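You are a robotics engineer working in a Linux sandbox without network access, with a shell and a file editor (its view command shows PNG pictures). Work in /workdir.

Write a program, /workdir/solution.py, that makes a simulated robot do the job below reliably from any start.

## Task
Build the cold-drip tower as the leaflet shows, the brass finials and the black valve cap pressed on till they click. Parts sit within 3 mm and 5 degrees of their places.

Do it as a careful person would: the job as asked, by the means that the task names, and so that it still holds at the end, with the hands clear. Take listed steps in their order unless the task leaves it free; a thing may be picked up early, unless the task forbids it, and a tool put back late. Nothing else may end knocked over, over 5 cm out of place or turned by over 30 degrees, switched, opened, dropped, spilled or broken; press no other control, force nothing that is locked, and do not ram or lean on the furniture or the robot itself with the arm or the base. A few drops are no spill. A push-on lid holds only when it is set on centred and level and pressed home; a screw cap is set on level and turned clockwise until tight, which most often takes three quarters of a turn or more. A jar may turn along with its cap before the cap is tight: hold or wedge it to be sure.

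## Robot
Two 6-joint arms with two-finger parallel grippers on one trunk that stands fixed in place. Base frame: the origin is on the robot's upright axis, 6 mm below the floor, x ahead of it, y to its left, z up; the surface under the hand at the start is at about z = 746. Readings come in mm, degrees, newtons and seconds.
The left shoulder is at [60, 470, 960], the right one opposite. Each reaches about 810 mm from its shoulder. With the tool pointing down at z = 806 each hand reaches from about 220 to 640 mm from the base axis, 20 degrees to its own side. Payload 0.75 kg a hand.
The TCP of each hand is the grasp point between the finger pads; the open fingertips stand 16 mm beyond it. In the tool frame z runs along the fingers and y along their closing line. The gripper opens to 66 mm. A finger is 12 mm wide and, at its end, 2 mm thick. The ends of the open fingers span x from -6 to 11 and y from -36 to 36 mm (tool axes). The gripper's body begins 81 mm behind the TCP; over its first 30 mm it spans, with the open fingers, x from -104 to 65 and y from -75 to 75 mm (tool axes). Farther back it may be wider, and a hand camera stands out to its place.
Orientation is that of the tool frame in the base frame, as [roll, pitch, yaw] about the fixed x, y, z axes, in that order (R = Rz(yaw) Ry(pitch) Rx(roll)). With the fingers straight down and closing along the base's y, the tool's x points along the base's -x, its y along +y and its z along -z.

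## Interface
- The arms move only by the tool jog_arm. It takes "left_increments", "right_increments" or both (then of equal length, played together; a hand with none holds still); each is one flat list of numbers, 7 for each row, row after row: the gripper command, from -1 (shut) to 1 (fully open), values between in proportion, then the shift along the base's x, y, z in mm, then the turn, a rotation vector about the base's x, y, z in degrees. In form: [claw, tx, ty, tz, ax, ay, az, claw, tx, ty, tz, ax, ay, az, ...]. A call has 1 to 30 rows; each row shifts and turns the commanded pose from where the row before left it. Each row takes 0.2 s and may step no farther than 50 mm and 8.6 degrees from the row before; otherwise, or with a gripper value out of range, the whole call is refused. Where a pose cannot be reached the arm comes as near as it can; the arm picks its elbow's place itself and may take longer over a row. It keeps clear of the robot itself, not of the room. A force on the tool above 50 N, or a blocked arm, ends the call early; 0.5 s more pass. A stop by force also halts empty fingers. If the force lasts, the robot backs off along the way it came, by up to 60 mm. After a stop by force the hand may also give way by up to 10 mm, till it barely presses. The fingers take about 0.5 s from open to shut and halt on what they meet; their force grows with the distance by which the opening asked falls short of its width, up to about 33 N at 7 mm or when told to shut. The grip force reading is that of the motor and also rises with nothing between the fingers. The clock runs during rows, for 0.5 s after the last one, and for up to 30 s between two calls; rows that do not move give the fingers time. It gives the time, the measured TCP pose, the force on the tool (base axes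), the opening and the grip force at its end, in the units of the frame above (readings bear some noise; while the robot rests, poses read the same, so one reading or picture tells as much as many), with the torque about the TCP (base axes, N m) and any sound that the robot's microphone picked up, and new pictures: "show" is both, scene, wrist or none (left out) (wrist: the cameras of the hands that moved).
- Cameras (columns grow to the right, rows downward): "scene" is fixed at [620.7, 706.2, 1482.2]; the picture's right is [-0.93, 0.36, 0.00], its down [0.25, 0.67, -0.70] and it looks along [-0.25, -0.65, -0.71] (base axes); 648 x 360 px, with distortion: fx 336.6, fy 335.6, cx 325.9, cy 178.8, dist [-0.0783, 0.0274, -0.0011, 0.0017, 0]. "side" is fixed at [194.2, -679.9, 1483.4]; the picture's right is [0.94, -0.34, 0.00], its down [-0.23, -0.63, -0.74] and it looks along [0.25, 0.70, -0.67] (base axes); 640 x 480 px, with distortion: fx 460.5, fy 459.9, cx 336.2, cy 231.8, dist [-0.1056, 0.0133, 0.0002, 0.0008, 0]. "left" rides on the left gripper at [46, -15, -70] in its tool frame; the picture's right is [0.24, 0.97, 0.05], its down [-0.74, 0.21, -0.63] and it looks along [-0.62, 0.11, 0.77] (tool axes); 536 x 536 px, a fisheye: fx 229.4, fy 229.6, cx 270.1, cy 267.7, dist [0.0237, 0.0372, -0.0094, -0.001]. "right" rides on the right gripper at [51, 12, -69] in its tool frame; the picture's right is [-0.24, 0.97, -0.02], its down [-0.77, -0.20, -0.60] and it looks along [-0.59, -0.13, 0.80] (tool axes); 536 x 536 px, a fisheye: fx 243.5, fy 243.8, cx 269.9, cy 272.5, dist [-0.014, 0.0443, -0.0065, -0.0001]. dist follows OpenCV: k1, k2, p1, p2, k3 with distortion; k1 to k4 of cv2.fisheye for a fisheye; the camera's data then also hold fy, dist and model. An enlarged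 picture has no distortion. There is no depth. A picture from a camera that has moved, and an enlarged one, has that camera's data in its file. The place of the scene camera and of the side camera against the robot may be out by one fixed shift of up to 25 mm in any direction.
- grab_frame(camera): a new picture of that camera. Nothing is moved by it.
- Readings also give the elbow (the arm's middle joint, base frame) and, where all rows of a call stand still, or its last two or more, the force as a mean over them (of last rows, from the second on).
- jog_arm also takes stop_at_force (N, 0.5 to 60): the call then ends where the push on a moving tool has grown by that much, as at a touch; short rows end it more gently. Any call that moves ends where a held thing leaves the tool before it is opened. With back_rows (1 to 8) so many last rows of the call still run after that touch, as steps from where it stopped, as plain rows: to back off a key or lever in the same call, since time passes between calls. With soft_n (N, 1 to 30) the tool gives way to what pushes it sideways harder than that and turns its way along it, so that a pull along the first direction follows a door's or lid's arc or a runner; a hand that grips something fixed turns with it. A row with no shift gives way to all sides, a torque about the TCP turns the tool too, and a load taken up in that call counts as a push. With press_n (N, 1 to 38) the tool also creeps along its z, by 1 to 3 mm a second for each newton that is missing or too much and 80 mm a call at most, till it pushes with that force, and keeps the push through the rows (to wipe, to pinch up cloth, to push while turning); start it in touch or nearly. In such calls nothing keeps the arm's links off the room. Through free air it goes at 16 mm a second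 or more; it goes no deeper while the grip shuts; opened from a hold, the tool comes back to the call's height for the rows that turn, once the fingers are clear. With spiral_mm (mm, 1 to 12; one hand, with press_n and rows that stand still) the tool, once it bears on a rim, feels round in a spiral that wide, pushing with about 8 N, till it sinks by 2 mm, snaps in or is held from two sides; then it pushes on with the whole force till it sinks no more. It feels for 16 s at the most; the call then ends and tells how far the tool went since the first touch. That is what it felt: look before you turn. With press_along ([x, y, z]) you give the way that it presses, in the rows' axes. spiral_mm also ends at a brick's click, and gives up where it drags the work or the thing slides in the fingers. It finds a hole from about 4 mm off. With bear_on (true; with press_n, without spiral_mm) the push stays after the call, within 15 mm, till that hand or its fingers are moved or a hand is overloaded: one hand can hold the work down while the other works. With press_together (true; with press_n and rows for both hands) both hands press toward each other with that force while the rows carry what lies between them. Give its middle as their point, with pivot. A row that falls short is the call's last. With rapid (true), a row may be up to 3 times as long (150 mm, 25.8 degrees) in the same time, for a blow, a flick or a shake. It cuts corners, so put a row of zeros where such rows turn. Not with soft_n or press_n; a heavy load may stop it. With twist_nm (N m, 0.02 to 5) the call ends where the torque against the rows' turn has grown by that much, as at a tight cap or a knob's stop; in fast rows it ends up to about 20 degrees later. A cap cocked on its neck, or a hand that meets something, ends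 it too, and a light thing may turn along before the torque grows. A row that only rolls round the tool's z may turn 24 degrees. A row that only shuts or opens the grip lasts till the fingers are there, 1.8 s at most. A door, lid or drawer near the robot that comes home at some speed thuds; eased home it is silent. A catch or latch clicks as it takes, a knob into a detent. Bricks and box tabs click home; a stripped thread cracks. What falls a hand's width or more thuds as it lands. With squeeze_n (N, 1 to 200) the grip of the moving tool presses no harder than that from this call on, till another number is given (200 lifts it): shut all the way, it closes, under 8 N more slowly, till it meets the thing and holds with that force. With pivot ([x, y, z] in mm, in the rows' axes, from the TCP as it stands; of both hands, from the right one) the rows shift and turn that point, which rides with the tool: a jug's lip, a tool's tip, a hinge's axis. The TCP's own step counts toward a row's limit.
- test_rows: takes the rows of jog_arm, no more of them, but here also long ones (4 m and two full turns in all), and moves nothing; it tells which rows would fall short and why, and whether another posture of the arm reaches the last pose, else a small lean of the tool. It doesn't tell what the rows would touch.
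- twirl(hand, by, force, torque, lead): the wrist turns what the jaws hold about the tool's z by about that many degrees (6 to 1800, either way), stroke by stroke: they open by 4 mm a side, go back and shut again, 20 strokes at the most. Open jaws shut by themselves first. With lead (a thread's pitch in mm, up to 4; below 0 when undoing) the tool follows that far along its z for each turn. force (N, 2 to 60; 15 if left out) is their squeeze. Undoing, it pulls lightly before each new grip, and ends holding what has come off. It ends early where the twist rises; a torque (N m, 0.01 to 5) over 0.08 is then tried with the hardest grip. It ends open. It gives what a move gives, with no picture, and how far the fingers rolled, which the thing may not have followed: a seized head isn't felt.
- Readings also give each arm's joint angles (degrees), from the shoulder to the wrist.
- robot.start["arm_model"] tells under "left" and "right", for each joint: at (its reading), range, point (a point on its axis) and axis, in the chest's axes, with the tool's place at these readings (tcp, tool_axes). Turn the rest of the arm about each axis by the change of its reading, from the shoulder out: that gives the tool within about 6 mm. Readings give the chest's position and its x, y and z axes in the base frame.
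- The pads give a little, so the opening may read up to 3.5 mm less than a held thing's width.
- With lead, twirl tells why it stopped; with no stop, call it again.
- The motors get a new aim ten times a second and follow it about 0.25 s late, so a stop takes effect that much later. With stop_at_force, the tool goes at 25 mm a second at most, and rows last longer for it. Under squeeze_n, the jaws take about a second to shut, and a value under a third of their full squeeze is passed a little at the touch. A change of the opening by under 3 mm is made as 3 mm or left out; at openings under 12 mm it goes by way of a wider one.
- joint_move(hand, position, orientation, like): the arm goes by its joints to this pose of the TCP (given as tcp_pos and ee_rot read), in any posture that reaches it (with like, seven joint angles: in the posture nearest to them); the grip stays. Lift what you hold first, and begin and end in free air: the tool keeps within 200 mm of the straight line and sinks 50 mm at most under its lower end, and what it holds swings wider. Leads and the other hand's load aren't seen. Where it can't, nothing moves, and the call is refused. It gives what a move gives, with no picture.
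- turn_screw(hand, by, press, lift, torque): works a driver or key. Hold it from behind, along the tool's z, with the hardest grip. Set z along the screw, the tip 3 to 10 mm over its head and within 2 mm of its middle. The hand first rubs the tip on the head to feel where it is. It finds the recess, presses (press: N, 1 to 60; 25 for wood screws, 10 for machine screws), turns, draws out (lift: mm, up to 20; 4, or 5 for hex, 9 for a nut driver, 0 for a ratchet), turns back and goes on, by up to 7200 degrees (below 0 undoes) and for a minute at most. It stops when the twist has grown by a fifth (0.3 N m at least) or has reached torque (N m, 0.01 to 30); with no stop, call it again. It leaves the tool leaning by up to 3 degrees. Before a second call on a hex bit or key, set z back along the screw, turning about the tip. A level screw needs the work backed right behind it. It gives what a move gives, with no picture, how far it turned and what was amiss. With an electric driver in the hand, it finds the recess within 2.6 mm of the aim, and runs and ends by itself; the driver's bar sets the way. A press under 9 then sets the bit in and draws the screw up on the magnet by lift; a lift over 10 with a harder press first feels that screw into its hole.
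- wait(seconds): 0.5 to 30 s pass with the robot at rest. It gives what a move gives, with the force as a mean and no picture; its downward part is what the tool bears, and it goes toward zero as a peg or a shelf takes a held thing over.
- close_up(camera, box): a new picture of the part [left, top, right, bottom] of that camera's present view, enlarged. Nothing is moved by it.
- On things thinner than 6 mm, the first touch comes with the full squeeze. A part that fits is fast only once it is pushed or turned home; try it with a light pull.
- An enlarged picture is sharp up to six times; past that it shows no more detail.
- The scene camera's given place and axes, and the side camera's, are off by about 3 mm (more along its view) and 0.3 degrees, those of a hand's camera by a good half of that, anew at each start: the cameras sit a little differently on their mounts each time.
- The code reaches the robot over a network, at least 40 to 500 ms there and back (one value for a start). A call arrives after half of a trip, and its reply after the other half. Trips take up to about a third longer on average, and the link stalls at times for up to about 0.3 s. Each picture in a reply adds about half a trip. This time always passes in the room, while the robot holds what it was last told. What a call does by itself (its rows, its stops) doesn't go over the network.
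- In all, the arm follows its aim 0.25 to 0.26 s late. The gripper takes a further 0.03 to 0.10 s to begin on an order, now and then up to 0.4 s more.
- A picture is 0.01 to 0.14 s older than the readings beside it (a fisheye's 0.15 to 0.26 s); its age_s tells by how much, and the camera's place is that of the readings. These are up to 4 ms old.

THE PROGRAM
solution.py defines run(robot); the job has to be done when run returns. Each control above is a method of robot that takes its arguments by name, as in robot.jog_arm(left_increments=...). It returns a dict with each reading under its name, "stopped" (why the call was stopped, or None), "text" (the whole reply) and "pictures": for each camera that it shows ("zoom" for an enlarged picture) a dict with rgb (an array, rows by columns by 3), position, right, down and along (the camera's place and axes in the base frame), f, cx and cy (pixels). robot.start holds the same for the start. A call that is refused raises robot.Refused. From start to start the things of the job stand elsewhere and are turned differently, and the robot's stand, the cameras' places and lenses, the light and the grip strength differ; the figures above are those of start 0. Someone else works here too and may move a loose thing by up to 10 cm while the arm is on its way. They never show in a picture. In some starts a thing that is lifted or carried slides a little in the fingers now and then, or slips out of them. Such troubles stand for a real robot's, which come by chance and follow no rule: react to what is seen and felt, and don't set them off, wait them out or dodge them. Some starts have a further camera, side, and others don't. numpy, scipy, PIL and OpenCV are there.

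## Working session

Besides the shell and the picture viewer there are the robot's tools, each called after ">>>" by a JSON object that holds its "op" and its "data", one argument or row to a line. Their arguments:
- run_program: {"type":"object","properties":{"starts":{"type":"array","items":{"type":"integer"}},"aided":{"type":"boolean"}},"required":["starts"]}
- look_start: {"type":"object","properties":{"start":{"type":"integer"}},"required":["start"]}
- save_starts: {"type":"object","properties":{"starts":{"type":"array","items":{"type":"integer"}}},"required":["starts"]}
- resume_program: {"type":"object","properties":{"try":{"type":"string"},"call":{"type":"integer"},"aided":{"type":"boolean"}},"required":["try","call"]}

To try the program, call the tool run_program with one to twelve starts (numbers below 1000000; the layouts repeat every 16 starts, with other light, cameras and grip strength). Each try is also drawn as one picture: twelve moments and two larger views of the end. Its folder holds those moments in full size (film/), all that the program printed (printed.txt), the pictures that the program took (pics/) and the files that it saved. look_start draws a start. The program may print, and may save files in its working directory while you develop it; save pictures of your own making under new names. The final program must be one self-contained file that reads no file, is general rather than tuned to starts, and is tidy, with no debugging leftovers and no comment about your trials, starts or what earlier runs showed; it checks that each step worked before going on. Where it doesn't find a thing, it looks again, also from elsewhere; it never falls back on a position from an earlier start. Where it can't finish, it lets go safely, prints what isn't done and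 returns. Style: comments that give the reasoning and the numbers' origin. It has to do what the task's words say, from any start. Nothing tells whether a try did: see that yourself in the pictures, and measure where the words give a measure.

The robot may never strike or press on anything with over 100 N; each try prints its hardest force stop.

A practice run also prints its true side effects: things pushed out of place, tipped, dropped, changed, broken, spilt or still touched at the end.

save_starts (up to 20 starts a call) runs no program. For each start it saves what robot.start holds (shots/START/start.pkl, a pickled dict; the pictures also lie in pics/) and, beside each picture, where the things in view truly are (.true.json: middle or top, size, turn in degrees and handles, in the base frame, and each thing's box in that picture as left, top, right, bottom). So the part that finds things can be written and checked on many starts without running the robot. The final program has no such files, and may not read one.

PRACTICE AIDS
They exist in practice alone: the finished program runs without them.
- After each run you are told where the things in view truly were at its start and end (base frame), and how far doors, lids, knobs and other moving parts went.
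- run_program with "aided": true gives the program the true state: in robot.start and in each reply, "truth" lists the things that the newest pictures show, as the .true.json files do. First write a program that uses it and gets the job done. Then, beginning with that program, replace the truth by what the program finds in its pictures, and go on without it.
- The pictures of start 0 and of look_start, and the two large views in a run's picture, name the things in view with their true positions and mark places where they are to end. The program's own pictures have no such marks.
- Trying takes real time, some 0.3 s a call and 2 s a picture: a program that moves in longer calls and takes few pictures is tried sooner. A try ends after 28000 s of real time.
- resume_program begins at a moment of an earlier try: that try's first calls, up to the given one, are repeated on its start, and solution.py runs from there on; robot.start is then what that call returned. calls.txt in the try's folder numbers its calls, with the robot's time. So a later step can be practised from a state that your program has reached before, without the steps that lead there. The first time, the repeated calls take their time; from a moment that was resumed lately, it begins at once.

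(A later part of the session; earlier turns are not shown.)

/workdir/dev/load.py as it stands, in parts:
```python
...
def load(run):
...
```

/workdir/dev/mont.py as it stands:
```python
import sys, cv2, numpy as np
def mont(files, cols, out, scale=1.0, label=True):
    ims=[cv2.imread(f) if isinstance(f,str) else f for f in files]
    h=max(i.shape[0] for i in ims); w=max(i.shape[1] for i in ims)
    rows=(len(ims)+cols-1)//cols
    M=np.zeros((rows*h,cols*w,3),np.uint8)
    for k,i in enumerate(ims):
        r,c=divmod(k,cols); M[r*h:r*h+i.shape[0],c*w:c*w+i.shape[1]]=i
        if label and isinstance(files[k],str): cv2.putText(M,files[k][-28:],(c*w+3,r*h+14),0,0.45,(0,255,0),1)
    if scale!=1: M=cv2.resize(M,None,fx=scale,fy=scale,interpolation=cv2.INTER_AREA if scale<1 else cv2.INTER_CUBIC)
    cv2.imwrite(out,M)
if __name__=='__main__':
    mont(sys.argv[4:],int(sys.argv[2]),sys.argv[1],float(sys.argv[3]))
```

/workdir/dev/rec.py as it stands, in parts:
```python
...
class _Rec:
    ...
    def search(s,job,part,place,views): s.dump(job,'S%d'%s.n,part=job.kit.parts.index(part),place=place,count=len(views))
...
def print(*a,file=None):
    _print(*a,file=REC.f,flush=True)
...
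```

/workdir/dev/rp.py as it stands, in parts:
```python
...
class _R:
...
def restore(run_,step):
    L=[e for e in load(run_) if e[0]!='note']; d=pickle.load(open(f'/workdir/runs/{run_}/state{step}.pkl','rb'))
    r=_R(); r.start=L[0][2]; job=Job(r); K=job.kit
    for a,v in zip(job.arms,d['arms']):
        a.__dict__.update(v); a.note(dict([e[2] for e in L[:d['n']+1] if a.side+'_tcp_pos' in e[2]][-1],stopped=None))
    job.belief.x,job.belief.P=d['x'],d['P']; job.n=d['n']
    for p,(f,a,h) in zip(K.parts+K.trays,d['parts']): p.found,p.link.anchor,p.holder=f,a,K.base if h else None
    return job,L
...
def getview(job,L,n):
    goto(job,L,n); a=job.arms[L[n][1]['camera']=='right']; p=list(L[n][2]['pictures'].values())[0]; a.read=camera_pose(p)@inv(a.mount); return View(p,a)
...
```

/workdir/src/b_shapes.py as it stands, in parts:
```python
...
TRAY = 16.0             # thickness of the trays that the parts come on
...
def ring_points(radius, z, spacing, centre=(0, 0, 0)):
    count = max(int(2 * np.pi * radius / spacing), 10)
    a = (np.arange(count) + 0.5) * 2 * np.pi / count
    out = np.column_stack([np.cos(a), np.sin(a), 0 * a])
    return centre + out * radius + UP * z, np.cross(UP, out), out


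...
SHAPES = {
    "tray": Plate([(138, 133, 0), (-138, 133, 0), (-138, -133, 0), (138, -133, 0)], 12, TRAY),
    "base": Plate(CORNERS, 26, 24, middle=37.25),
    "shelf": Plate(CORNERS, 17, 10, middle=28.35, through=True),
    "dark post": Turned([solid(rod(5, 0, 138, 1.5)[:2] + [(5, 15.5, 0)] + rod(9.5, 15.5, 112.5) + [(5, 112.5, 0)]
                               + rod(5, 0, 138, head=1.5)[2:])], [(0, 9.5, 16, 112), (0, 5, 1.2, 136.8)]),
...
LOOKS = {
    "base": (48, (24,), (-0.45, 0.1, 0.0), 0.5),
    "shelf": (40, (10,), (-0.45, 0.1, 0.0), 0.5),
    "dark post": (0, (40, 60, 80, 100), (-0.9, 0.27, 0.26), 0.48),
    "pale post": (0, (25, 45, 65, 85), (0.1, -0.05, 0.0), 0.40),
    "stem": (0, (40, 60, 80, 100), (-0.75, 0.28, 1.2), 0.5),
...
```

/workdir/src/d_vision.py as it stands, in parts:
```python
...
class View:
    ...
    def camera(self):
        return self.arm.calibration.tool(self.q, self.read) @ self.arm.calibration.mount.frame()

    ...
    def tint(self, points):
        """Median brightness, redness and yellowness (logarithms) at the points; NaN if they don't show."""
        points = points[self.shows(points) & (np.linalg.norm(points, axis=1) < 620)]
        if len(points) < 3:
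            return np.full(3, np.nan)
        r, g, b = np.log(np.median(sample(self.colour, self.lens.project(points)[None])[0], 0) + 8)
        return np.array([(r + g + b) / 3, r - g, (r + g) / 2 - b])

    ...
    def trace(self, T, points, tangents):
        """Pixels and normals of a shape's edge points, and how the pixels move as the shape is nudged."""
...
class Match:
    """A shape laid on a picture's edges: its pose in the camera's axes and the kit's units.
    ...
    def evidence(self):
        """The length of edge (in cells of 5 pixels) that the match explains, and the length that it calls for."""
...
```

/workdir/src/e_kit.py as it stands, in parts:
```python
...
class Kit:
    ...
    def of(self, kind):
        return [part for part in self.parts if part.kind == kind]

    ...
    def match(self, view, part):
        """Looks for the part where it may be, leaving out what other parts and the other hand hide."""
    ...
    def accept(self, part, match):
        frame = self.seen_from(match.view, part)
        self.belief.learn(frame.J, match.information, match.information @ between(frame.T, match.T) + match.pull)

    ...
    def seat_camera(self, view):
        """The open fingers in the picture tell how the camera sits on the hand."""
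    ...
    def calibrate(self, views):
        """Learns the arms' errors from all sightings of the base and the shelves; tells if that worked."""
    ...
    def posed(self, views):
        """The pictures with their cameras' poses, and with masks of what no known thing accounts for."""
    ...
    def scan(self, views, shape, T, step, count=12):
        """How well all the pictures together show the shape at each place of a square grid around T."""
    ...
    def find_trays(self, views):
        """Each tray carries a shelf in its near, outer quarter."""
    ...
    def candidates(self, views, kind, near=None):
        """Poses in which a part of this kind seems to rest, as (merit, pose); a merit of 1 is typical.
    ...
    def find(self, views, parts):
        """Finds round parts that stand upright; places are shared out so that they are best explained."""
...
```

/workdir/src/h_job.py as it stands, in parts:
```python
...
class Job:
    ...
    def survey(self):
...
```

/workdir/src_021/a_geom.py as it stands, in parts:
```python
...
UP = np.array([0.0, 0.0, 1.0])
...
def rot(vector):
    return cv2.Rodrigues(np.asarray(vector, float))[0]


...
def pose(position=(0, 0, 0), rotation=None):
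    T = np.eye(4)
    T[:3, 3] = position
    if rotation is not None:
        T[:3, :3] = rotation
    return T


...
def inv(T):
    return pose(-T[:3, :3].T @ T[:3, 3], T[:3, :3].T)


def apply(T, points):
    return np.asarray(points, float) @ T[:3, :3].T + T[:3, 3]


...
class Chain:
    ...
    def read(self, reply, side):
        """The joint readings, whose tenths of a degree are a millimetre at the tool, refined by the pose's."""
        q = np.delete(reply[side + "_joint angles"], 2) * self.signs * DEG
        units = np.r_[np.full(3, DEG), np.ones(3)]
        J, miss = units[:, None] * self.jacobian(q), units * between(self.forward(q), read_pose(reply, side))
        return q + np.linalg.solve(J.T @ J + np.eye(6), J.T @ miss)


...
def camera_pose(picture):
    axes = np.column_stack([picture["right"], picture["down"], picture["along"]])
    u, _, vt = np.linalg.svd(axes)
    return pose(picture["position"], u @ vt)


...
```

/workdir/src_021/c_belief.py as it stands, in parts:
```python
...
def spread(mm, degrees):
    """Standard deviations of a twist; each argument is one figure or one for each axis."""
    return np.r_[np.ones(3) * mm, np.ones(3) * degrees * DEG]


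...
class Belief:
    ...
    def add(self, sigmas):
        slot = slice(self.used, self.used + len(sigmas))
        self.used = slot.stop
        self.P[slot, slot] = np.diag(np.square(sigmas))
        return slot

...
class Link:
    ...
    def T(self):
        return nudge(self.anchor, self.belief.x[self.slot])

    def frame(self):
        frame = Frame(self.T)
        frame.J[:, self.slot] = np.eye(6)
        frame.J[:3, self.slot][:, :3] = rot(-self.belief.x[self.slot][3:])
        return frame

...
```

View /workdir/out/m.png

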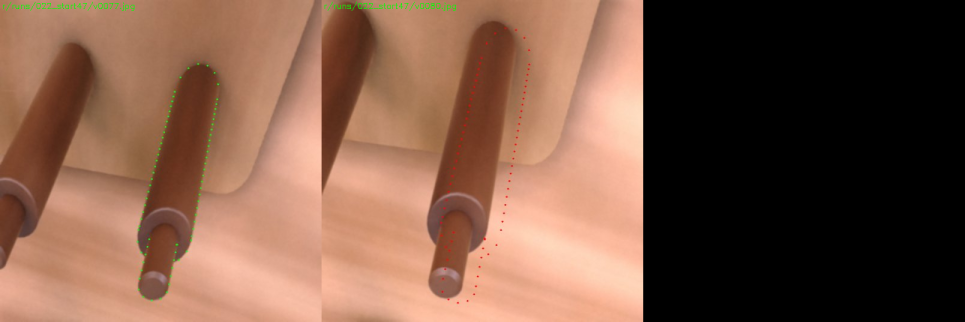

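```bash
cd /workdir && cat > dev/t58.py <<'E'
exec(open('/workdir/dev/rp.py').read())
job,L=restore('022_start47',2); K=job.kit; a=job.arms[0]
print(K.parts[2].frame().T[:3,3])
for n in range(74,86):
    e=L[n]; r=e[2]
    p=list(r['pictures'].values())
    print(n,e[0],r.get('time'),r.get('left_tcp_pos'),r.get('left_joint angles'),(camera_pose(p[0])@inv(a.mount))[:3,3] if p else '',p and p[0].get('age_s'),[(t['name'][:9],t['centre']) for t in r.get('truth',[]) if 'dark' in t['name'] or 'tray' in t['name']][:2])
E
python3 dev/t58.py; cat src/c_belief.py | sed -n 60,170p
```

```text
[573.82 474.6  739.66]
74 close_up None None None [449.79  35.08 870.98] 0.211 [('dark post', [569.0, 476.0, 805.0]), ('dark post', [580.0, 426.0, 805.0])]
75 joint_move 157.7 [392.1, 158.1, 908.9] [42.0, 8.2, 0.0, 134.5, -7.4, -22.5, 4.8]  [] [('dark post', [569.0, 476.0, 805.0]), ('dark post', [580.0, 426.0, 805.0])]
76 joint_move 159.9 [568.9, 477.0, 925.2] [-2.1, 18.0, 0.0, 95.9, 5.0, 41.0, -4.5]  [] [('dark post', [569.0, 476.0, 805.0]), ('dark post', [580.0, 426.0, 805.0])]
77 close_up None None None [568.96 477.01 925.39] 0.164 [('dark post', [569.0, 476.0, 805.0]), ('dark post', [580.0, 426.0, 805.0])]
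78 jog_arm 162.3 [569.0, 479.1, 925.4] [-2.1, 18.1, 0.0, 95.6, 4.2, 41.3, -4.0]  [] [('dark post', [569.0, 476.0, 805.0]), ('dark post', [580.0, 426.0, 805.0])]
79 jog_arm 164.1 [567.4, 484.2, 913.4] [-2.1, 18.7, 0.0, 97.3, 1.9, 38.7, -2.7]  [] [('dark post', [569.0, 476.0, 805.0]), ('dark post', [580.0, 426.0, 805.0])]
80 close_up None None None [567.81 484.2  913.55] 0.168 [('dark post', [569.0, 476.0, 805.0]), ('dark post', [580.0, 426.0, 805.0])]
81 jog_arm 166.6 [567.2, 484.3, 912.1] [-2.1, 18.7, 0.0, 97.5, 1.8, 38.5, -2.8]  [] [('dark post', [569.0, 476.0, 805.0]), ('dark post', [580.0, 426.0, 805.0])]
82 jog_arm 172.4 [567.0, 481.7, 1016.3] [-2.1, 12.6, 0.0, 85.8, 2.3, 55.9, -3.4]  [] [('dark post', [569.0, 476.0, 805.0]), ('dark post', [580.0, 426.0, 805.0])]
83 jog_arm 174.2 [567.2, 482.2, 1018.8] [-2.2, 12.6, 0.0, 85.3, 2.6, 56.4, -3.7]  [] [('dark post', [569.0, 476.0, 805.0]), ('dark post', [580.0, 426.0, 805.0])]
84 joint_move 176.5 [523.3, 445.2, 960.4] [9.9, 20.0, 0.0, 83.3, -16.6, 74.3, 70.1]  [] [('dark post', [569.0, 476.0, 805.0]), ('dark post', [580.0, 426.0, 805.0])]
85 close_up None None None [523.43 445.37 960.4 ] 0.176 [('dark post', [569.0, 476.0, 805.0]), ('dark post', [580.0, 426.0, 805.0])]
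        J[:3] *= self.scale ** power
        J[:3, 0] += power * T[:3, :3].T @ T[:3, 3]
        return Frame(T, J)

    def covariance(self, frame):
        return frame.J @ self.P @ frame.J.T

    def learn(self, J, information, pull):
        """Kalman's update in a form that allows a measurement to say nothing about some directions."""
        PJ = self.P @ J.T
        gain = PJ @ np.linalg.inv(np.eye(len(J)) + information @ J @ PJ)
        self.x += gain @ pull
        self.P -= gain @ information @ PJ.T
        self.P = (self.P + self.P.T) / 2

    def assume(self, J, missing, sigmas):
        weights = 1 / np.square(sigmas)
        self.learn(J, np.diag(weights), weights * missing)

    def rests(self, frame, level, mm, degrees):
        """Takes in that a part stands upright at this level (kit's units) above the table."""
        R = frame.T[:3, :3]
        J = np.vstack([R[2] @ frame.J[:3], R[:2] @ frame.J[3:]])
        J[0, :2] -= level * self.scale, 1
        missing = np.r_[self.table + level * self.scale - frame.T[2, 3], np.cross(R[:, 2], UP)[:2]]
        self.assume(J, missing, [mm, degrees * DEG, degrees * DEG])


class Link:
    """A pose among the filter's unknowns."""

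    def __init__(self, belief, T, sigmas):
        self.belief, self.anchor, self.slot = belief, T, belief.add(sigmas)

    @property
    def T(self):
        return nudge(self.anchor, self.belief.x[self.slot])

    def frame(self):
        frame = Frame(self.T)
        frame.J[:, self.slot] = np.eye(6)
        frame.J[:3, self.slot][:, :3] = rot(-self.belief.x[self.slot][3:])
        return frame

    def become(self, frame, sigmas):
        """Takes over a frame's pose and its ties to the other unknowns, with some doubt on top."""
        P = self.belief.P
        own, ties = self.belief.covariance(frame), frame.J @ P
        P[self.slot], P[:, self.slot] = ties, ties.T
        P[self.slot, self.slot] = own
        self.anchor, self.belief.x[self.slot] = frame.T, 0
        self.loosen(sigmas)

    def loosen(self, sigmas):
        self.belief.P[self.slot, self.slot] += np.diag(np.square(sigmas))

    def fade(self, kept, sigmas):
        """Forgets all but a share of what was learnt about an error of this size."""
        self.belief.x[self.slot] *= kept
        self.belief.P[self.slot] *= kept
        self.belief.P[:, self.slot] *= kept
        self.loosen(sigmas * np.sqrt(1 - kept ** 2))


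class Calibration:
    """Where a hand and its camera truly are, given the joints' readings.

    Offsets of the joints, the arm's footing, sag under its weight and the camera's seat explain
    all but about half a millimetre; that rest is learnt afresh wherever the arm works.
    """
    REST = spread(0.5, 0.12)

    def __init__(self, belief, chain, mount):
        self.belief, self.chain = belief, chain
        self.joints = belief.add(np.r_[np.full(6, 2.5), 0.1, 0.15, 0.4] * DEG)      # sag: degrees per N m
        self.footing = Link(belief, pose(chain.shoulder), spread(5, 0.6))
        self.mount = Link(belief, mount, spread(2.5, 0.3))
        self.rest = Link(belief, pose(), self.REST)
        self.posture = np.zeros(6)

    def errors(self, q):
        """The joints' errors at this posture, as a matrix on their unknowns."""
        points, axes, T = self.chain.frames(q)
        middles = [(points[1] + 2 * points[2]) / 3, (points[2] + points[3]) / 2, points[3] + 90 * T[:3, 2]]
        E = np.eye(6, 9)
        for k, joint in enumerate((1, 2, 4)):           # each link weighs about 7.5 N
            E[joint, 6 + k] = sum(axes[joint] @ np.cross(m - points[joint], -7.5e-3 * UP) for m in middles[k:])
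        return E

    def tool(self, q, read):
        """The true tool frame; the pose reading supplies the digits that the joint readings lack."""
        E = self.errors(q)
        true = q + E @ self.belief.x[self.joints]
        arm = Frame(pose(-self.chain.shoulder) @ self.chain.forward(true))
        arm.J[:, self.joints] = self.chain.jacobian(true) @ E
        return self.footing.frame() @ arm @ Frame(inv(self.chain.forward(q)) @ read) @ self.rest.frame()

    def readings_for(self, T, roll=0.0):
        """The joint readings at which the tool truly has this pose, or None out of reach."""
        T = pose(self.chain.shoulder) @ inv(self.footing.T) @ T @ inv(self.rest.T)
        q = self.chain.inverse(T, roll)
        if q is None:
            return None
        x = self.belief.x[self.joints]
        return q - self.errors(q - x[:6]) @ x

    def moved_to(self, q):
        self.rest.fade(np.exp(-np.abs(q - self.posture).max() / (40 * DEG)), self.REST)
        self.posture = q
```

```bash
cd /workdir && cat src/d_vision.py
```

```text
# ---------------------------------------------------------------- the hand's own shape (tool axes)

def block(x, y, z):
    """A box as half-spaces: rows (normal, offset) with normal . point <= offset inside."""
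    return np.array([np.r_[sign * axis, sign * limit] for axis, span in zip(np.eye(3), (x, y, z))
                     for sign, limit in zip((-1, 1), span)])


def hand_solids(opening):
    """Fingers and gripper body as convex solids; the fingers' slopes were measured in pictures."""
    w = opening / 2
    finger = np.vstack([block((-25, 31), (w, w + 25), (-75, 16)),
                        [[0, -1, -0.123, -w - 1.97], [0, 1, 0.385, w + 7.9], [-1, 0, 0.353, 6.7], [1, 0, 0.204, 12.3]]])
    knuckle = block((-20, 31), (w + 6, w + 25), (-72, -42))
    solids = [s * [1, side, 1, 1] for s in (finger, knuckle) for side in (1, -1)]
    return solids + [block((-38, 24), (-75, 75), (-105, -71))]


def blocked(solids, points, eye, margin):
    """Which points' lines of sight pass through one of the convex solids, grown by the margin."""
    hidden = np.zeros(len(points), bool)
    for solid in solids:
        room = solid[:, 3] + margin - points @ solid[:, :3].T
        rate = (eye - points) @ solid[:, :3].T
        t = room / np.where(np.abs(rate) < 1e-9, 1e-9, rate)
        enter = np.maximum(np.where(rate < 0, t, 0).max(1), 0)
        leave = np.minimum(np.where(rate >= 0, t, 1).min(1), 1)
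        hidden |= enter < leave
    return hidden


# ---------------------------------------------------------------- pictures and edges

def sample(image, pixels, interpolation=cv2.INTER_LINEAR):
    pixels = np.ascontiguousarray(pixels, np.float32)
    return cv2.remap(image, pixels, None, interpolation)


def shares(pixels, cell):
    """Weights by which points that crowd in the picture, as on a rim seen edge on, count as one."""
    _, cells, counts = np.unique(pixels // cell @ [1, 4096], return_inverse=True, return_counts=True)
    return 1 / counts[cells]


class View:
    """A hand camera's picture, prepared for finding edges, with the readings it was taken at."""
    BINS = 8                # edge directions told apart in a coarse search

    def __init__(self, picture, arm):
        self.lens, self.arm = Lens(picture), arm
        self.q, self.opening = arm.q, arm.opening
        self.read = camera_pose(picture) @ inv(arm.mount)
        self.colour = cv2.GaussianBlur(picture["rgb"].astype(np.float32), (0, 0), 0.6 if self.lens.model else 1.0)
        light = cv2.GaussianBlur(self.colour.mean(2), (0, 0), 3)[..., None] + 30
        gx, gy = (cv2.Sobel(self.colour, -1, dx, 1 - dx) / 8 / light for dx in (1, 0))
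        self.tensor = np.dstack([(gx * gx).sum(2), (gx * gy).sum(2), (gy * gy).sum(2)])
        grain = np.sqrt(np.median((self.tensor[..., 0] + self.tensor[..., 2])[light[..., 0] > 80]))
        self.faint = max(0.012, 2 * np.nan_to_num(grain))       # an edge of this slope counts half
        self.maps = {}
        grid = np.stack(np.meshgrid(*(np.arange(2, n, 4) for n in self.lens.size)), -1)
        free = self.shows(300 * self.lens.rays(grid)).reshape(grid.shape[:2])
        self.free = cv2.resize(free.astype(np.float32), tuple(self.lens.size.tolist()))

    def camera(self):
        return self.arm.calibration.tool(self.q, self.read) @ self.arm.calibration.mount.frame()

    def shows(self, points):
        """Which points (camera's axes) lie in the picture and clear of this hand's fingers."""
        pixels = self.lens.project(points)
        inside = (pixels > 4).all(1) & (pixels < self.lens.size - 5).all(1) & (unit(points)[:, 2] > np.cos(62 * DEG))
        mount = self.arm.calibration.mount.T
        return inside & ~blocked(hand_solids(self.opening), apply(mount, points), mount[:3, 3], 1.5)

    def tint(self, points):
        """Median brightness, redness and yellowness (logarithms) at the points; NaN if they don't show."""
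        points = points[self.shows(points) & (np.linalg.norm(points, axis=1) < 620)]
        if len(points) < 3:
            return np.full(3, np.nan)
        r, g, b = np.log(np.median(sample(self.colour, self.lens.project(points)[None])[0], 0) + 8)
        return np.array([(r + g + b) / 3, r - g, (r + g) / 2 - b])

    def contrast(self, pixels, normals):
        """From -1 to 1: how much brighter the picture is ahead of each pixel than behind it."""
        ahead, behind = sample(self.colour, np.array([pixels + 3 * normals, pixels - 3 * normals])).mean(2) + 30
        return (ahead - behind) / (ahead + behind)

    def strength(self, tensor, normal):
        """From 0 to 1: how much the picture changes across an edge of this normal, and not along it."""
        nx, ny = normal[..., 0], normal[..., 1]
        across = tensor[..., 0] * nx * nx + 2 * tensor[..., 1] * nx * ny + tensor[..., 2] * ny * ny
        along = tensor[..., 0] + tensor[..., 2] - across
        slope = np.maximum(np.sqrt(np.abs(across)) - 1.5 * np.sqrt(np.abs(along)), 0)
        return slope / (slope + self.faint)

    def nearest_edges(self, pixels, normals, reach):
        """For each point the offset to the likeliest edge along its normal, and that edge's strength."""
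        steps = np.arange(-int(3 * reach) - 2, int(3 * reach) + 2.1, 0.5)
        g = self.strength(sample(self.tensor, pixels[:, None] + steps[:, None] * normals[:, None]), normals[:, None])
        peaks = (g[:, 2:-2] >= g[:, 1:-3]) & (g[:, 2:-2] > g[:, 3:-1])
        merit = peaks * g[:, 2:-2] * np.exp(-0.5 * (steps[2:-2] / reach) ** 2)
        i, j = np.arange(len(g)), merit.argmax(1)
        before, peak, after = g[i, j], g[i, j + 2], g[i, j + 4]
        vertex = np.clip(0.5 * (before - after) / np.minimum(before - 2 * peak + after, -1e-6), -0.6, 0.6)
        return steps[j + 2] + vertex, peak * peaks[i, j]

    def support(self, pixels, normals, tolerance):
        """Edge strength within a tolerance of the pixels (candidates by points), for coarse searches."""
        radius = int(round(tolerance))
        if radius not in self.maps:
            kernel = cv2.getStructuringElement(cv2.MORPH_ELLIPSE, (radius | 1, radius | 1))
            layers = [self.strength(self.tensor, heading(k * np.pi / self.BINS).astype(np.float32))
                      for k in range(self.BINS)]
            self.maps = {radius: cv2.GaussianBlur(cv2.dilate(np.vstack(layers), kernel), (0, 0), 0.3 + radius / 2)}
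        layer = np.round(np.arctan2(normals[:, 1], normals[:, 0]) / np.pi * self.BINS) % self.BINS
        pixels = np.clip(pixels, 0, self.lens.size.astype(np.float32) - 1)
        pixels[..., 1] += layer * self.lens.size[1]
        return sample(self.maps[radius], pixels, cv2.INTER_NEAREST)

    def trace(self, T, points, tangents):
        """Pixels and normals of a shape's edge points, and how the pixels move as the shape is nudged."""
        seen = apply(T, points)
        pixels = self.lens.project(seen)
        slope = np.stack([self.lens.project(seen + 0.01 * axis) - pixels for axis in T[:3, :3].T], -1) / 0.01
        along = unit(np.einsum("nij,nj->ni", slope, tangents))
        return pixels, along[:, ::-1] * [1, -1], np.dstack([slope, np.cross(points[:, None], slope)])


class Match:
    """A shape laid on a picture's edges: its pose in the camera's axes and the kit's units.

    expected and covariance say where it may be; visible tells which points nothing hides.
    """
    FLAWS = (0.7, 0.3)      # doubt about the bleeding of light (pixels) and about a radius (mm)

    def __init__(self, view, shape, expected, covariance, visible=None):
        self.view, self.shape, self.expected, self.visible = view, shape, expected, visible or view.shows
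        self.covariance = covariance + np.diag(spread(0.03, 0.03) ** 2)
        self.quality, self.count, self.T = 0.0, 0, expected
        middle = apply(expected, UP * shape.height / 2)
        self.per_mm = view.lens.f[0] / (np.linalg.norm(middle) if view.lens.model else max(middle[2], 20))
        self.fine = np.hypot(0.8, 0.2 * self.per_mm)    # pixels: the edges' blur, and the shapes' own error

    def edges(self, T, detail=14):
        eye = inv(T)[:3, 3]
        spacing = max((self.shape.radius + self.shape.height / 3) / detail, 2.5 / self.per_mm)
        points, tangents = self.shape.edges(eye, spacing)
        own = ~self.shape.hides(points, eye, -0.4)
        keep = own & self.visible(apply(T, points))
        self.share = keep.sum() / max(own.sum(), 1)
        return points[keep], tangents[keep]

    def evidence(self):
        """The length of edge (in cells of 5 pixels) that the match explains, and the length that it calls for."""
        points, tangents = self.edges(self.T, 100)
        if self.count < 12 or not len(points):
            return np.zeros(2)
        pixels, normals, _ = self.view.trace(self.T, points, tangents)
        offsets, strength = self.view.nearest_edges(pixels, normals, 1.5 * self.fine)
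        weights = shares(pixels, 5)
        return np.array([weights @ (strength * np.exp(-0.5 * (offsets / (1.5 * self.fine)) ** 2)), weights.sum()])

    def search(self):
        """Tries poses from all over the range of doubt and refines the best few."""
        points, tangents = self.edges(self.expected)
        self.count = len(points)
        if self.count < 12:
            return self
        pixels, normals, J = self.view.trace(self.expected, points, tangents)
        root = np.linalg.cholesky(self.covariance)
        modes = np.linalg.svd(np.einsum("ni,nij->nj", normals, J) @ root, compute_uv=False) / np.sqrt(len(points))
        tolerance = self.fine
        while np.maximum(1, 5 * modes / tolerance).prod() > 8000:
            tolerance *= 1.2
        starts = [np.zeros(6)]
        if modes[0] > self.fine:
            count = int(3 * np.maximum(1, 5 * modes / tolerance).prod()) + 200
            draws = np.random.default_rng(0).normal(0, 1.3, (count, 6))
            twists, few = draws @ root.T, slice(None, None, len(points) // 110 + 1)
            shifts = (twists.astype(np.float32) @ J[few].reshape(-1, 6).T.astype(np.float32)).reshape(count, -1, 2)
            merit = self.view.support(shifts + pixels[few].astype(np.float32), normals[few], tolerance).mean(1)
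            for _ in range(4):
                best = merit.argmax()
                starts.append(twists[best])
                apart = ((shifts[:, ::4] - shifts[best, ::4]) * normals[few][::4]).sum(2)
                merit[np.square(apart).mean(1) < (1.5 * tolerance) ** 2] = -1
        fits = [self.refine(nudge(self.expected, twist), 1.5 * tolerance) for twist in starts]
        _, self.quality, self.T, self.information, self.pull, self.surprise = max(fits, key=lambda fit: fit[0])
        self.count = len(self.edges(self.T)[0])
        return self

    def refine(self, T, reach):
        """Gauss-Newton steps toward the nearest edges, looking less far each time.

        Light bleeds over an edge, and a polished part's rim mirrors the room. Either would pass for a change of
        distance, so both are fitted along with the pose and then left out of what the match claims to know.
        """
        points, tangents = self.edges(T)
        if len(points) < 12:
            return -1.0, 0.0, T, np.zeros((6, 6)), np.zeros(6), 0.0
        prior, flaws = np.diag(np.r_[np.zeros(6), 1 / np.square(self.FLAWS)]), np.zeros(2)
        prior[:6, :6] = np.linalg.inv(self.covariance)
        for reach in np.r_[reach, np.geomspace(reach, self.fine, 5), self.fine]:
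            pixels, normals, J = self.view.trace(T, points, tangents)
            J = np.einsum("ni,nij->nj", normals, J)
            J = np.c_[J, -self.view.contrast(pixels, normals), (J[:, :2] * unit(points[:, :2])).sum(1)]
            pixels += normals * (J[:, 6:] @ flaws)[:, None]
            offsets, strength = self.view.nearest_edges(pixels, normals, reach)
            hits = strength * np.exp(-0.5 * (offsets / reach) ** 2)
            # Neighbouring points err alike, so all together count as some 25 separate ones at most.
            weights = hits ** 2 / (0.35 * reach) ** 2 * min(1, 25 / len(points))
            information = J.T @ (J * weights[:, None]) + prior
            step = np.linalg.solve(information, J.T @ (weights * offsets) + prior @ np.r_[between(T, self.expected), -flaws])
            T, flaws = nudge(T, step[:6]), flaws + step[6:]
        self.flaws = flaws #DEV
        away, prior = between(self.expected, T), prior[:6, :6]
        information, surprise = np.linalg.inv(np.linalg.inv(information)[:6, :6]) - prior, away @ prior @ away
        return hits.mean() - 0.004 * surprise, hits.mean(), T, information, prior @ away, surprise


def find_plates(view, belief):
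    """The base and the shelves in a picture, found by their three dark holes with no calibration."""
    grey = np.log(view.colour.mean(2) + 20)
    spots = cv2.GaussianBlur(cv2.morphologyEx(grey, cv2.MORPH_BLACKHAT, np.ones((11, 11))), (0, 0), 1.5)
    xx, xy, yy = (cv2.Sobel(spots, -1, dx, 2 - dx) for dx in (2, 1, 0))
    spots = np.where(xx < 0, xx * yy - xy * xy, 0)      # high for round spots, low for lines
    rows, columns = np.nonzero(spots == cv2.dilate(spots, np.ones((7, 7))))
    order = np.argsort(-spots[rows, columns])[:400]
    rays = view.lens.rays(np.column_stack([columns, rows])[order])
    camera = view.camera().T
    eye, rays = camera[:3, 3], rays[view.shows(300 * rays)] @ camera[:3, :3].T
    rays = rays[rays[:, 2] < -0.5][:70]
    holes = rays * (belief.table + 30 - eye[2]) / rays[:, 2:]
    trios = holes[list(combinations(range(len(holes)), 3))].reshape(-1, 3, 3)
    ranks = np.array([sum(trio) for trio in combinations(range(len(holes)), 3)])
    sides = np.linalg.norm(trios - np.roll(trios, 1, 1), axis=2) / (POST_CIRCLE * np.sqrt(3))
    fair = (np.abs(np.log(sides.mean(1))) < 0.27) & (sides.max(1) < 1.2 * sides.min(1))
    found = []
    for index in np.flatnonzero(fair)[np.argsort(ranks[fair])][:30]:
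        trio = trios[index] / sides[index].mean()
        middle = trio.mean(0)
        yaw = np.angle((((trio - middle) @ [1, 1j, 0]) ** 3).sum()) / 3
        for kind in ("base", "shelf"):
            T = pose(rotation=camera[:3, :3].T) @ pose(middle - UP * SHAPES[kind].height, rot(UP * yaw))
            match = Match(view, SHAPES[kind], T, np.diag(spread(3, 3) ** 2))
            if match.refine(T, 2.5)[1] > 0.25:
                found.append((kind, match.search()))
    plates = []
    for kind, match in sorted(found, key=lambda entry: -entry[1].quality):
        if all(np.linalg.norm(match.T[:3, 3] - other.T[:3, 3]) > 100 for _, other in plates):
            plates.append((kind, match))
    return [(kind, match) for kind, match in plates if match.quality > 0.45 and match.share > 0.75]
```

```bash
cd /workdir && cat > dev/t59.py <<'E'
# re-run calibration on recorded first survey
exec(open('/workdir/dev/rp.py').read())
for r in sys.argv[1:]:
    L=[e for e in load(r) if e[0]!='note']; R=_R(); R.start=L[0][2]; job=Job(R); job.n=0; K=job.kit; V=[]
    for n in [n for n in range(len(L)) if L[n][0]=='grab_frame'][:10]:
        V.append(getview(job,L,n)); K.seat_camera(V[-1])
    fp=find_plates; o=[]
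    def find_plates(v,b):
        f=list(fp(v,b)); o.append(' '.join('%s%d'%(k[0],100*m.quality)+(str((v.camera().T@m.T)[:2,3].round()) if len(sys.argv)<3 else '') for k,m in f)); return f
    ok=K.calibrate(V); find_plates=fp
    print(r,ok,'%.3f'%job.belief.scale,' | '.join(o),flush=True)
E
python3 dev/t59.py 022_start44; python3 dev/mont.py out/m.png 5 0.55 $(ls runs/022_start44/pics/0[0-2]*_{left,right}.png | grep -v 000_ | sort)
```

```text
022_start44 False 0.998  |  | s64[410. 203.] | b69[ 508. -115.] s63[387. 209.] | s69[422. 205.] | s66[ 338. -432.] | b69[ 522. -106.] s59[ 342. -435.] | s70[432. 225.] b59[ 522. -112.] | s67[434. 223.] b66[ 525. -110.] | s66[ 344. -438.] b63[ 524. -107.]
```

View /workdir/out/m.png

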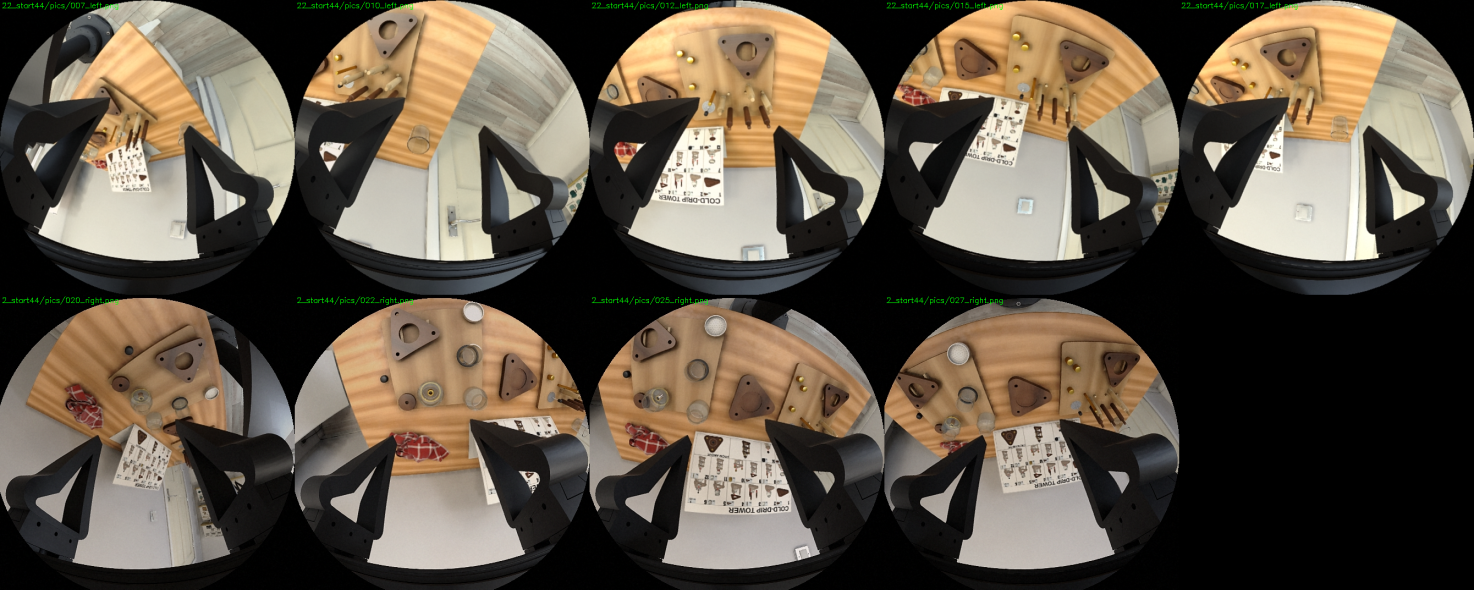

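```bash
cd /workdir && cat > dev/t60.py <<'E'
# replay survey() offline against the recorded pictures (no state needed)
exec(open('/workdir/dev/rp.py').read())
def replay_survey(r):
    L=[e for e in load(r) if e[0]!='note']; R=_R(); R.start=L[0][2]; job=Job(R); job.n=0; K=job.kit; V=[]
    ns=[n for n in range(60) if n<len(L) and L[n][0]=='grab_frame'][:16]
    for n in ns[:10]:
        V.append(getview(job,L,n)); K.seat_camera(V[-1])
    K.calibrate(V); K.find_trays(K.posed(V))
    for n in ns[10:]:
        v=getview(job,L,n); V.append(v)
        for p in [K.base]+K.of('shelf')+[K.trays[v.arm.side=='right']]:
            m=K.match(v,p)
            if m.quality>.42 and m.share>.4: K.accept(p,m)
    return job,L,V
if __name__=='__main__' and len(sys.argv)>1:
    job,L,V=replay_survey(sys.argv[1]); K=job.kit
    K.find(K.posed(V),[p for p in K.parts if not p.found and p.shape.height+p.shape.radius>40])
    for m,T in K.candidates(K.posed(V),'finial')[:6]: print('%.2f'%m,T[:3,3],[x[2:] for x in K.dbg if (x[1]==T[:3,3]).all()][0])
    print([(p.kind,p.frame().T[:2,3].round()) for p in K.parts if p.found and p.frame().T[1,3]>0])
    j,_=restore('021_start9',0); print([p.frame().T[:3,3] for p in j.kit.of('finial')])
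E
python3 dev/t60.py 022_start41;  python3 dev/mont.py out/m.png 3 0.9 $(ls runs/022_start41/pics/03*_left.png | sort)
```

```text
0.88 [506.5  331.5  745.94] (np.float64(0.4448252605294799), array([-0.69,  0.25,  1.14], dtype=float32))
0.70 [448.5  331.5  745.94] (np.float64(0.4404056162130747), array([-0.3 ,  0.05,  0.69], dtype=float32))
0.64 [383.5  305.5  745.94] (np.float64(0.45557167909600876), array([-0.21,  0.01,  0.63], dtype=float32))
0.23 [710.5  104.5  730.14] (np.float64(0.23270165092838957), array([-0.25, -0.01,  0.91], dtype=float32))
0.23 [ 617.5  -295.5   730.14] (np.float64(0.42255980679540683), array([-0.65, -0.03, -0.11], dtype=float32))
0.18 [544.5  396.5  745.94] (np.float64(0.23021035843071375), array([-0.36,  0.1 ,  0.23], dtype=float32))
[('base', array([549., 155.])), ('dark post', array([598., 442.])), ('dark post', array([581., 549.])), ('dark post', array([590., 495.])), ('shelf', array([405., 456.])), ('sieve', array([604., 364.])), ('pale post', array([552., 481.])), ('pale post', array([518., 554.])), ('pale post', array([559., 414.])), ('stem', array([537., 387.]))]
[array([454.5 , 324.5 , 751.54]), array([511.5 , 322.5 , 751.54]), array([388.5 , 298.5 , 751.54])]
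```

View /workdir/out/m.png

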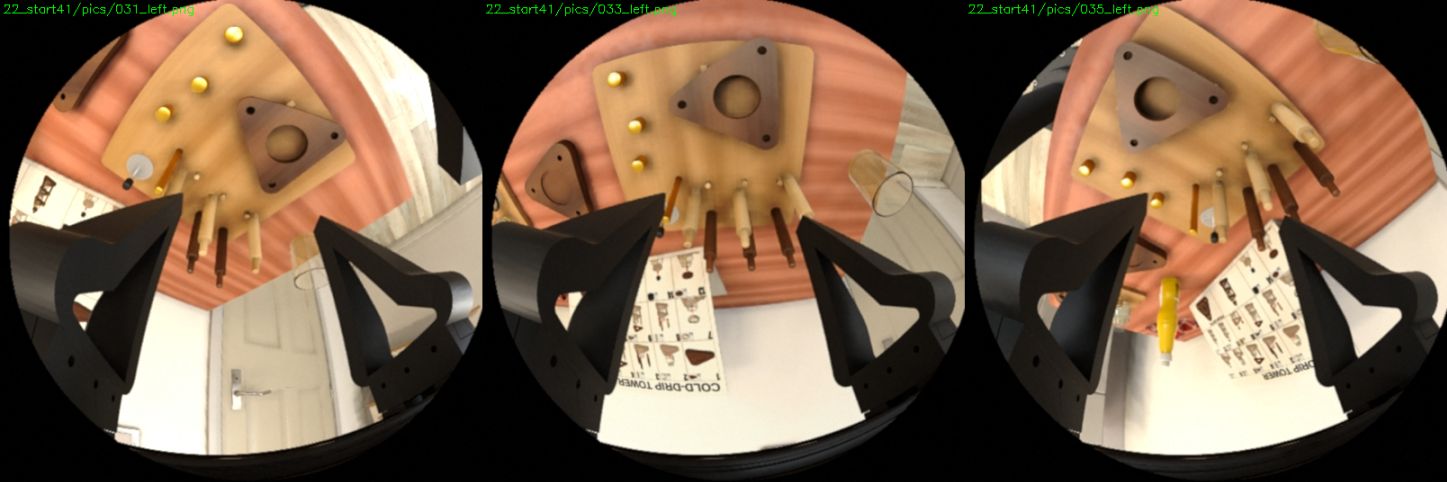

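```bash
cd /workdir && cat > dev/t61.py <<'E'
exec(open('/workdir/dev/rp.py').read())
import glob
S={}
for r in sorted(glob.glob('/workdir/runs/02[0-9]_start*')):
    r=os.path.basename(r)
    try: job,L=restore(r,0)
    except Exception: continue
    K=job.kit; N=job.n; job.n=0; x,P=job.belief.x.copy(),job.belief.P.copy(); b=job.belief
    V=[getview(job,L,n) for n in range(N+1) if L[n][0]=='grab_frame']; b.x,b.P=x,P
    W=[(v,v.camera().T,v.free) for v in V]
    wood=np.array([(x,y,TRAY) for x in range(-130,131,26) for y in range(-130,131,26)])*b.scale
    wood=np.vstack([apply(t.frame().T,wood) for t in K.trays]); woods=[v.tint(apply(inv(c),wood)) for v,c,_ in W]
    for p in K.parts:
        if not p.found: continue
        rad,hs,col,typ=LOOKS[p.kind]; sk=np.vstack([ring_points(rad,z,100)[0] for z in hs])*b.scale; T=p.frame().T
        t=[v.tint(apply(inv(c)@T,sk))-w for (v,c,_),w in zip(W,woods)]; t=[e for e in t if np.isfinite(e).all()]
        S.setdefault(p.kind,[]).append(np.r_[np.median(t,0),K.scan(W,p.shape,T,1,5)[1].max()])
np.set_printoptions(precision=2,suppress=True)
for k,v in S.items():
    v=np.array(v); print('%-10s'%k,len(v),np.array([*LOOKS[k][2],LOOKS[k][3]]),'mean',v.mean(0),'min',v.min(0),'max',v.max(0))
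E
time python3 dev/t61.py
```

```text
base       26 [-0.45  0.1   0.    0.5 ] mean [-0.34  0.11 -0.02  0.52] min [-0.41  0.06 -0.12  0.46] max [-0.24  0.16  0.05  0.59]
carafe     26 [ 0.17 -0.12 -0.22  0.28] mean [ 0.15 -0.12 -0.21  0.29] min [ 0.07 -0.18 -0.34  0.23] max [ 0.26 -0.09 -0.14  0.33]
dark post  78 [-0.9   0.27  0.26  0.48] mean [-0.91  0.28  0.25  0.55] min [-1.21  0.19  0.06  0.47] max [-0.64  0.34  0.38  0.63]
shelf      52 [-0.45  0.1   0.    0.5 ] mean [-0.22  0.03 -0.13  0.56] min [-0.48 -0.06 -0.22  0.48] max [-0.09  0.11 -0.03  0.65]
cylinder   26 [ 0.   -0.11 -0.2   0.44] mean [-0.05 -0.11 -0.18  0.49] min [-0.14 -0.17 -0.32  0.44] max [ 0.02 -0.07 -0.11  0.58]
sieve      26 [ 0.3  -0.21 -0.44  0.42] mean [ 0.27 -0.22 -0.42  0.48] min [ 0.22 -0.25 -0.53  0.38] max [ 0.35 -0.18 -0.32  0.54]
dish       26 [ 0.47 -0.19 -0.36  0.57] mean [ 0.46 -0.19 -0.35  0.61] min [ 0.22 -0.24 -0.48  0.53] max [ 0.58 -0.16 -0.23  0.66]
pale post  78 [ 0.1  -0.05  0.    0.4 ] mean [ 0.12 -0.05 -0.03  0.43] min [-0.22 -0.09 -0.12  0.31] max [0.31 0.01 0.11 0.51]
finial     78 [-0.65  0.23  1.    0.5 ] mean [-0.63  0.22  0.91  0.5 ] min [-0.99 -0.01  0.48  0.42] max [-0.1   0.34  1.47  0.57]
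tank       26 [ 0.12 -0.11 -0.18  0.32] mean [ 0.09 -0.11 -0.17  0.33] min [-0.05 -0.15 -0.31  0.29] max [ 0.17 -0.07 -0.11  0.39]
stem       26 [-0.75  0.28  1.2   0.5 ] mean [-0.75  0.3   1.11  0.53] min [-0.94  0.25  0.73  0.46] max [-0.61  0.35  1.5   0.58]
lid        26 [-0.33  0.1   0.    0.57] mean [-0.32  0.09 -0.02  0.6 ] min [-0.51 -0.   -0.19  0.49] max [-0.1   0.17  0.1   0.7 ]
cap        26 [-0.8  -0.18 -0.36  0.7 ] mean [-0.74 -0.19 -0.37  0.73] min [-1.11 -0.24 -0.5   0.59] max [-0.5  -0.15 -0.27  0.85]
real	0m39.459s
user	0m38.513s
sys	0m0.701s
```

```bash
cd /workdir && cat > dev/t62.py <<'E'
# flip test on first approach views
exec(open('/workdir/dev/rp.py').read())
import glob
S={}
for r in sorted(glob.glob('/workdir/runs/02[02]_start*'))+['021_start%d'%k for k in (4,5,9,14)]:
    r=os.path.basename(r); A=load(r); L=[e for e in A if e[0]!='note']; R=_R(); R.start=L[0][2]; job=Job(R); job.n=0; n=-1; seen={}
    try: j0,_=restore(r,0); job.belief.x=j0.belief.x
    except Exception: continue
    tr=open(f'/workdir/runs/{r}/trace.txt').read().split('\n'); firsts=set(); w=0
    for l in tr:
        if ' lean ' in l: w=1
        elif l.startswith('   #') and w: firsts.add(int(l.split()[0][1:])); w=0
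    for e in A:
        if e[0]!='note': n+=1; continue
        if e[1]=='match' and n in firsts and e[2][3]>.3 and e[2][0] in ('finial','cap','lid','dish','pale post','cylinder'):
            k,T=e[2][:2]; v=getview(job,L,n); sh=SHAPES[k]; D=np.diag((spread(1.5,1.5)*[1,1,1,1,1,0])**2)
            g=[Match(v,sh,U,D).search().evidence()@[1,-.3] for U in (T,T@pose(UP*sh.height,rot([0,np.pi,0])))]
            S.setdefault(k,[]).append((round(g[1]/g[0],2),r[1:3]+'_'+r[9:],n))
for k,v in S.items(): print(k,len(v),[(float(a),b,c) for a,b,c in sorted(v)[::-1][:5]])
E
time python3 dev/t62.py
```

```text
cylinder 11 [(0.13, '22_40', 242), (0.08, '21_5', 299), (0.08, '20_28', 255), (0.07, '22_42', 243), (0.07, '22_37', 259)]
dish 12 [(0.18, '21_5', 447), (0.14, '22_42', 322), (0.14, '22_34', 297), (0.12, '22_40', 315), (0.12, '21_4', 361)]
pale post 29 [(0.59, '22_40', 389), (0.59, '21_5', 509), (0.57, '20_3', 385), (0.56, '22_37', 358), (0.55, '22_37', 392)]
finial 26 [(0.92, '22_34', 459), (0.91, '22_34', 504), (0.87, '20_3', 690), (0.84, '21_5', 698), (0.83, '21_4', 669)]
lid 5 [(0.48, '22_42', 696), (0.22, '20_13', 899), (0.21, '20_28', 971), (0.18, '22_40', 706), (0.18, '20_3', 854)]
cap 4 [(1.24, '22_42', 738), (0.77, '20_13', 934), (0.71, '22_40', 750), (0.51, '20_3', 888)]
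real	0m30.275s
user	0m29.272s
sys	0m0.771s
```

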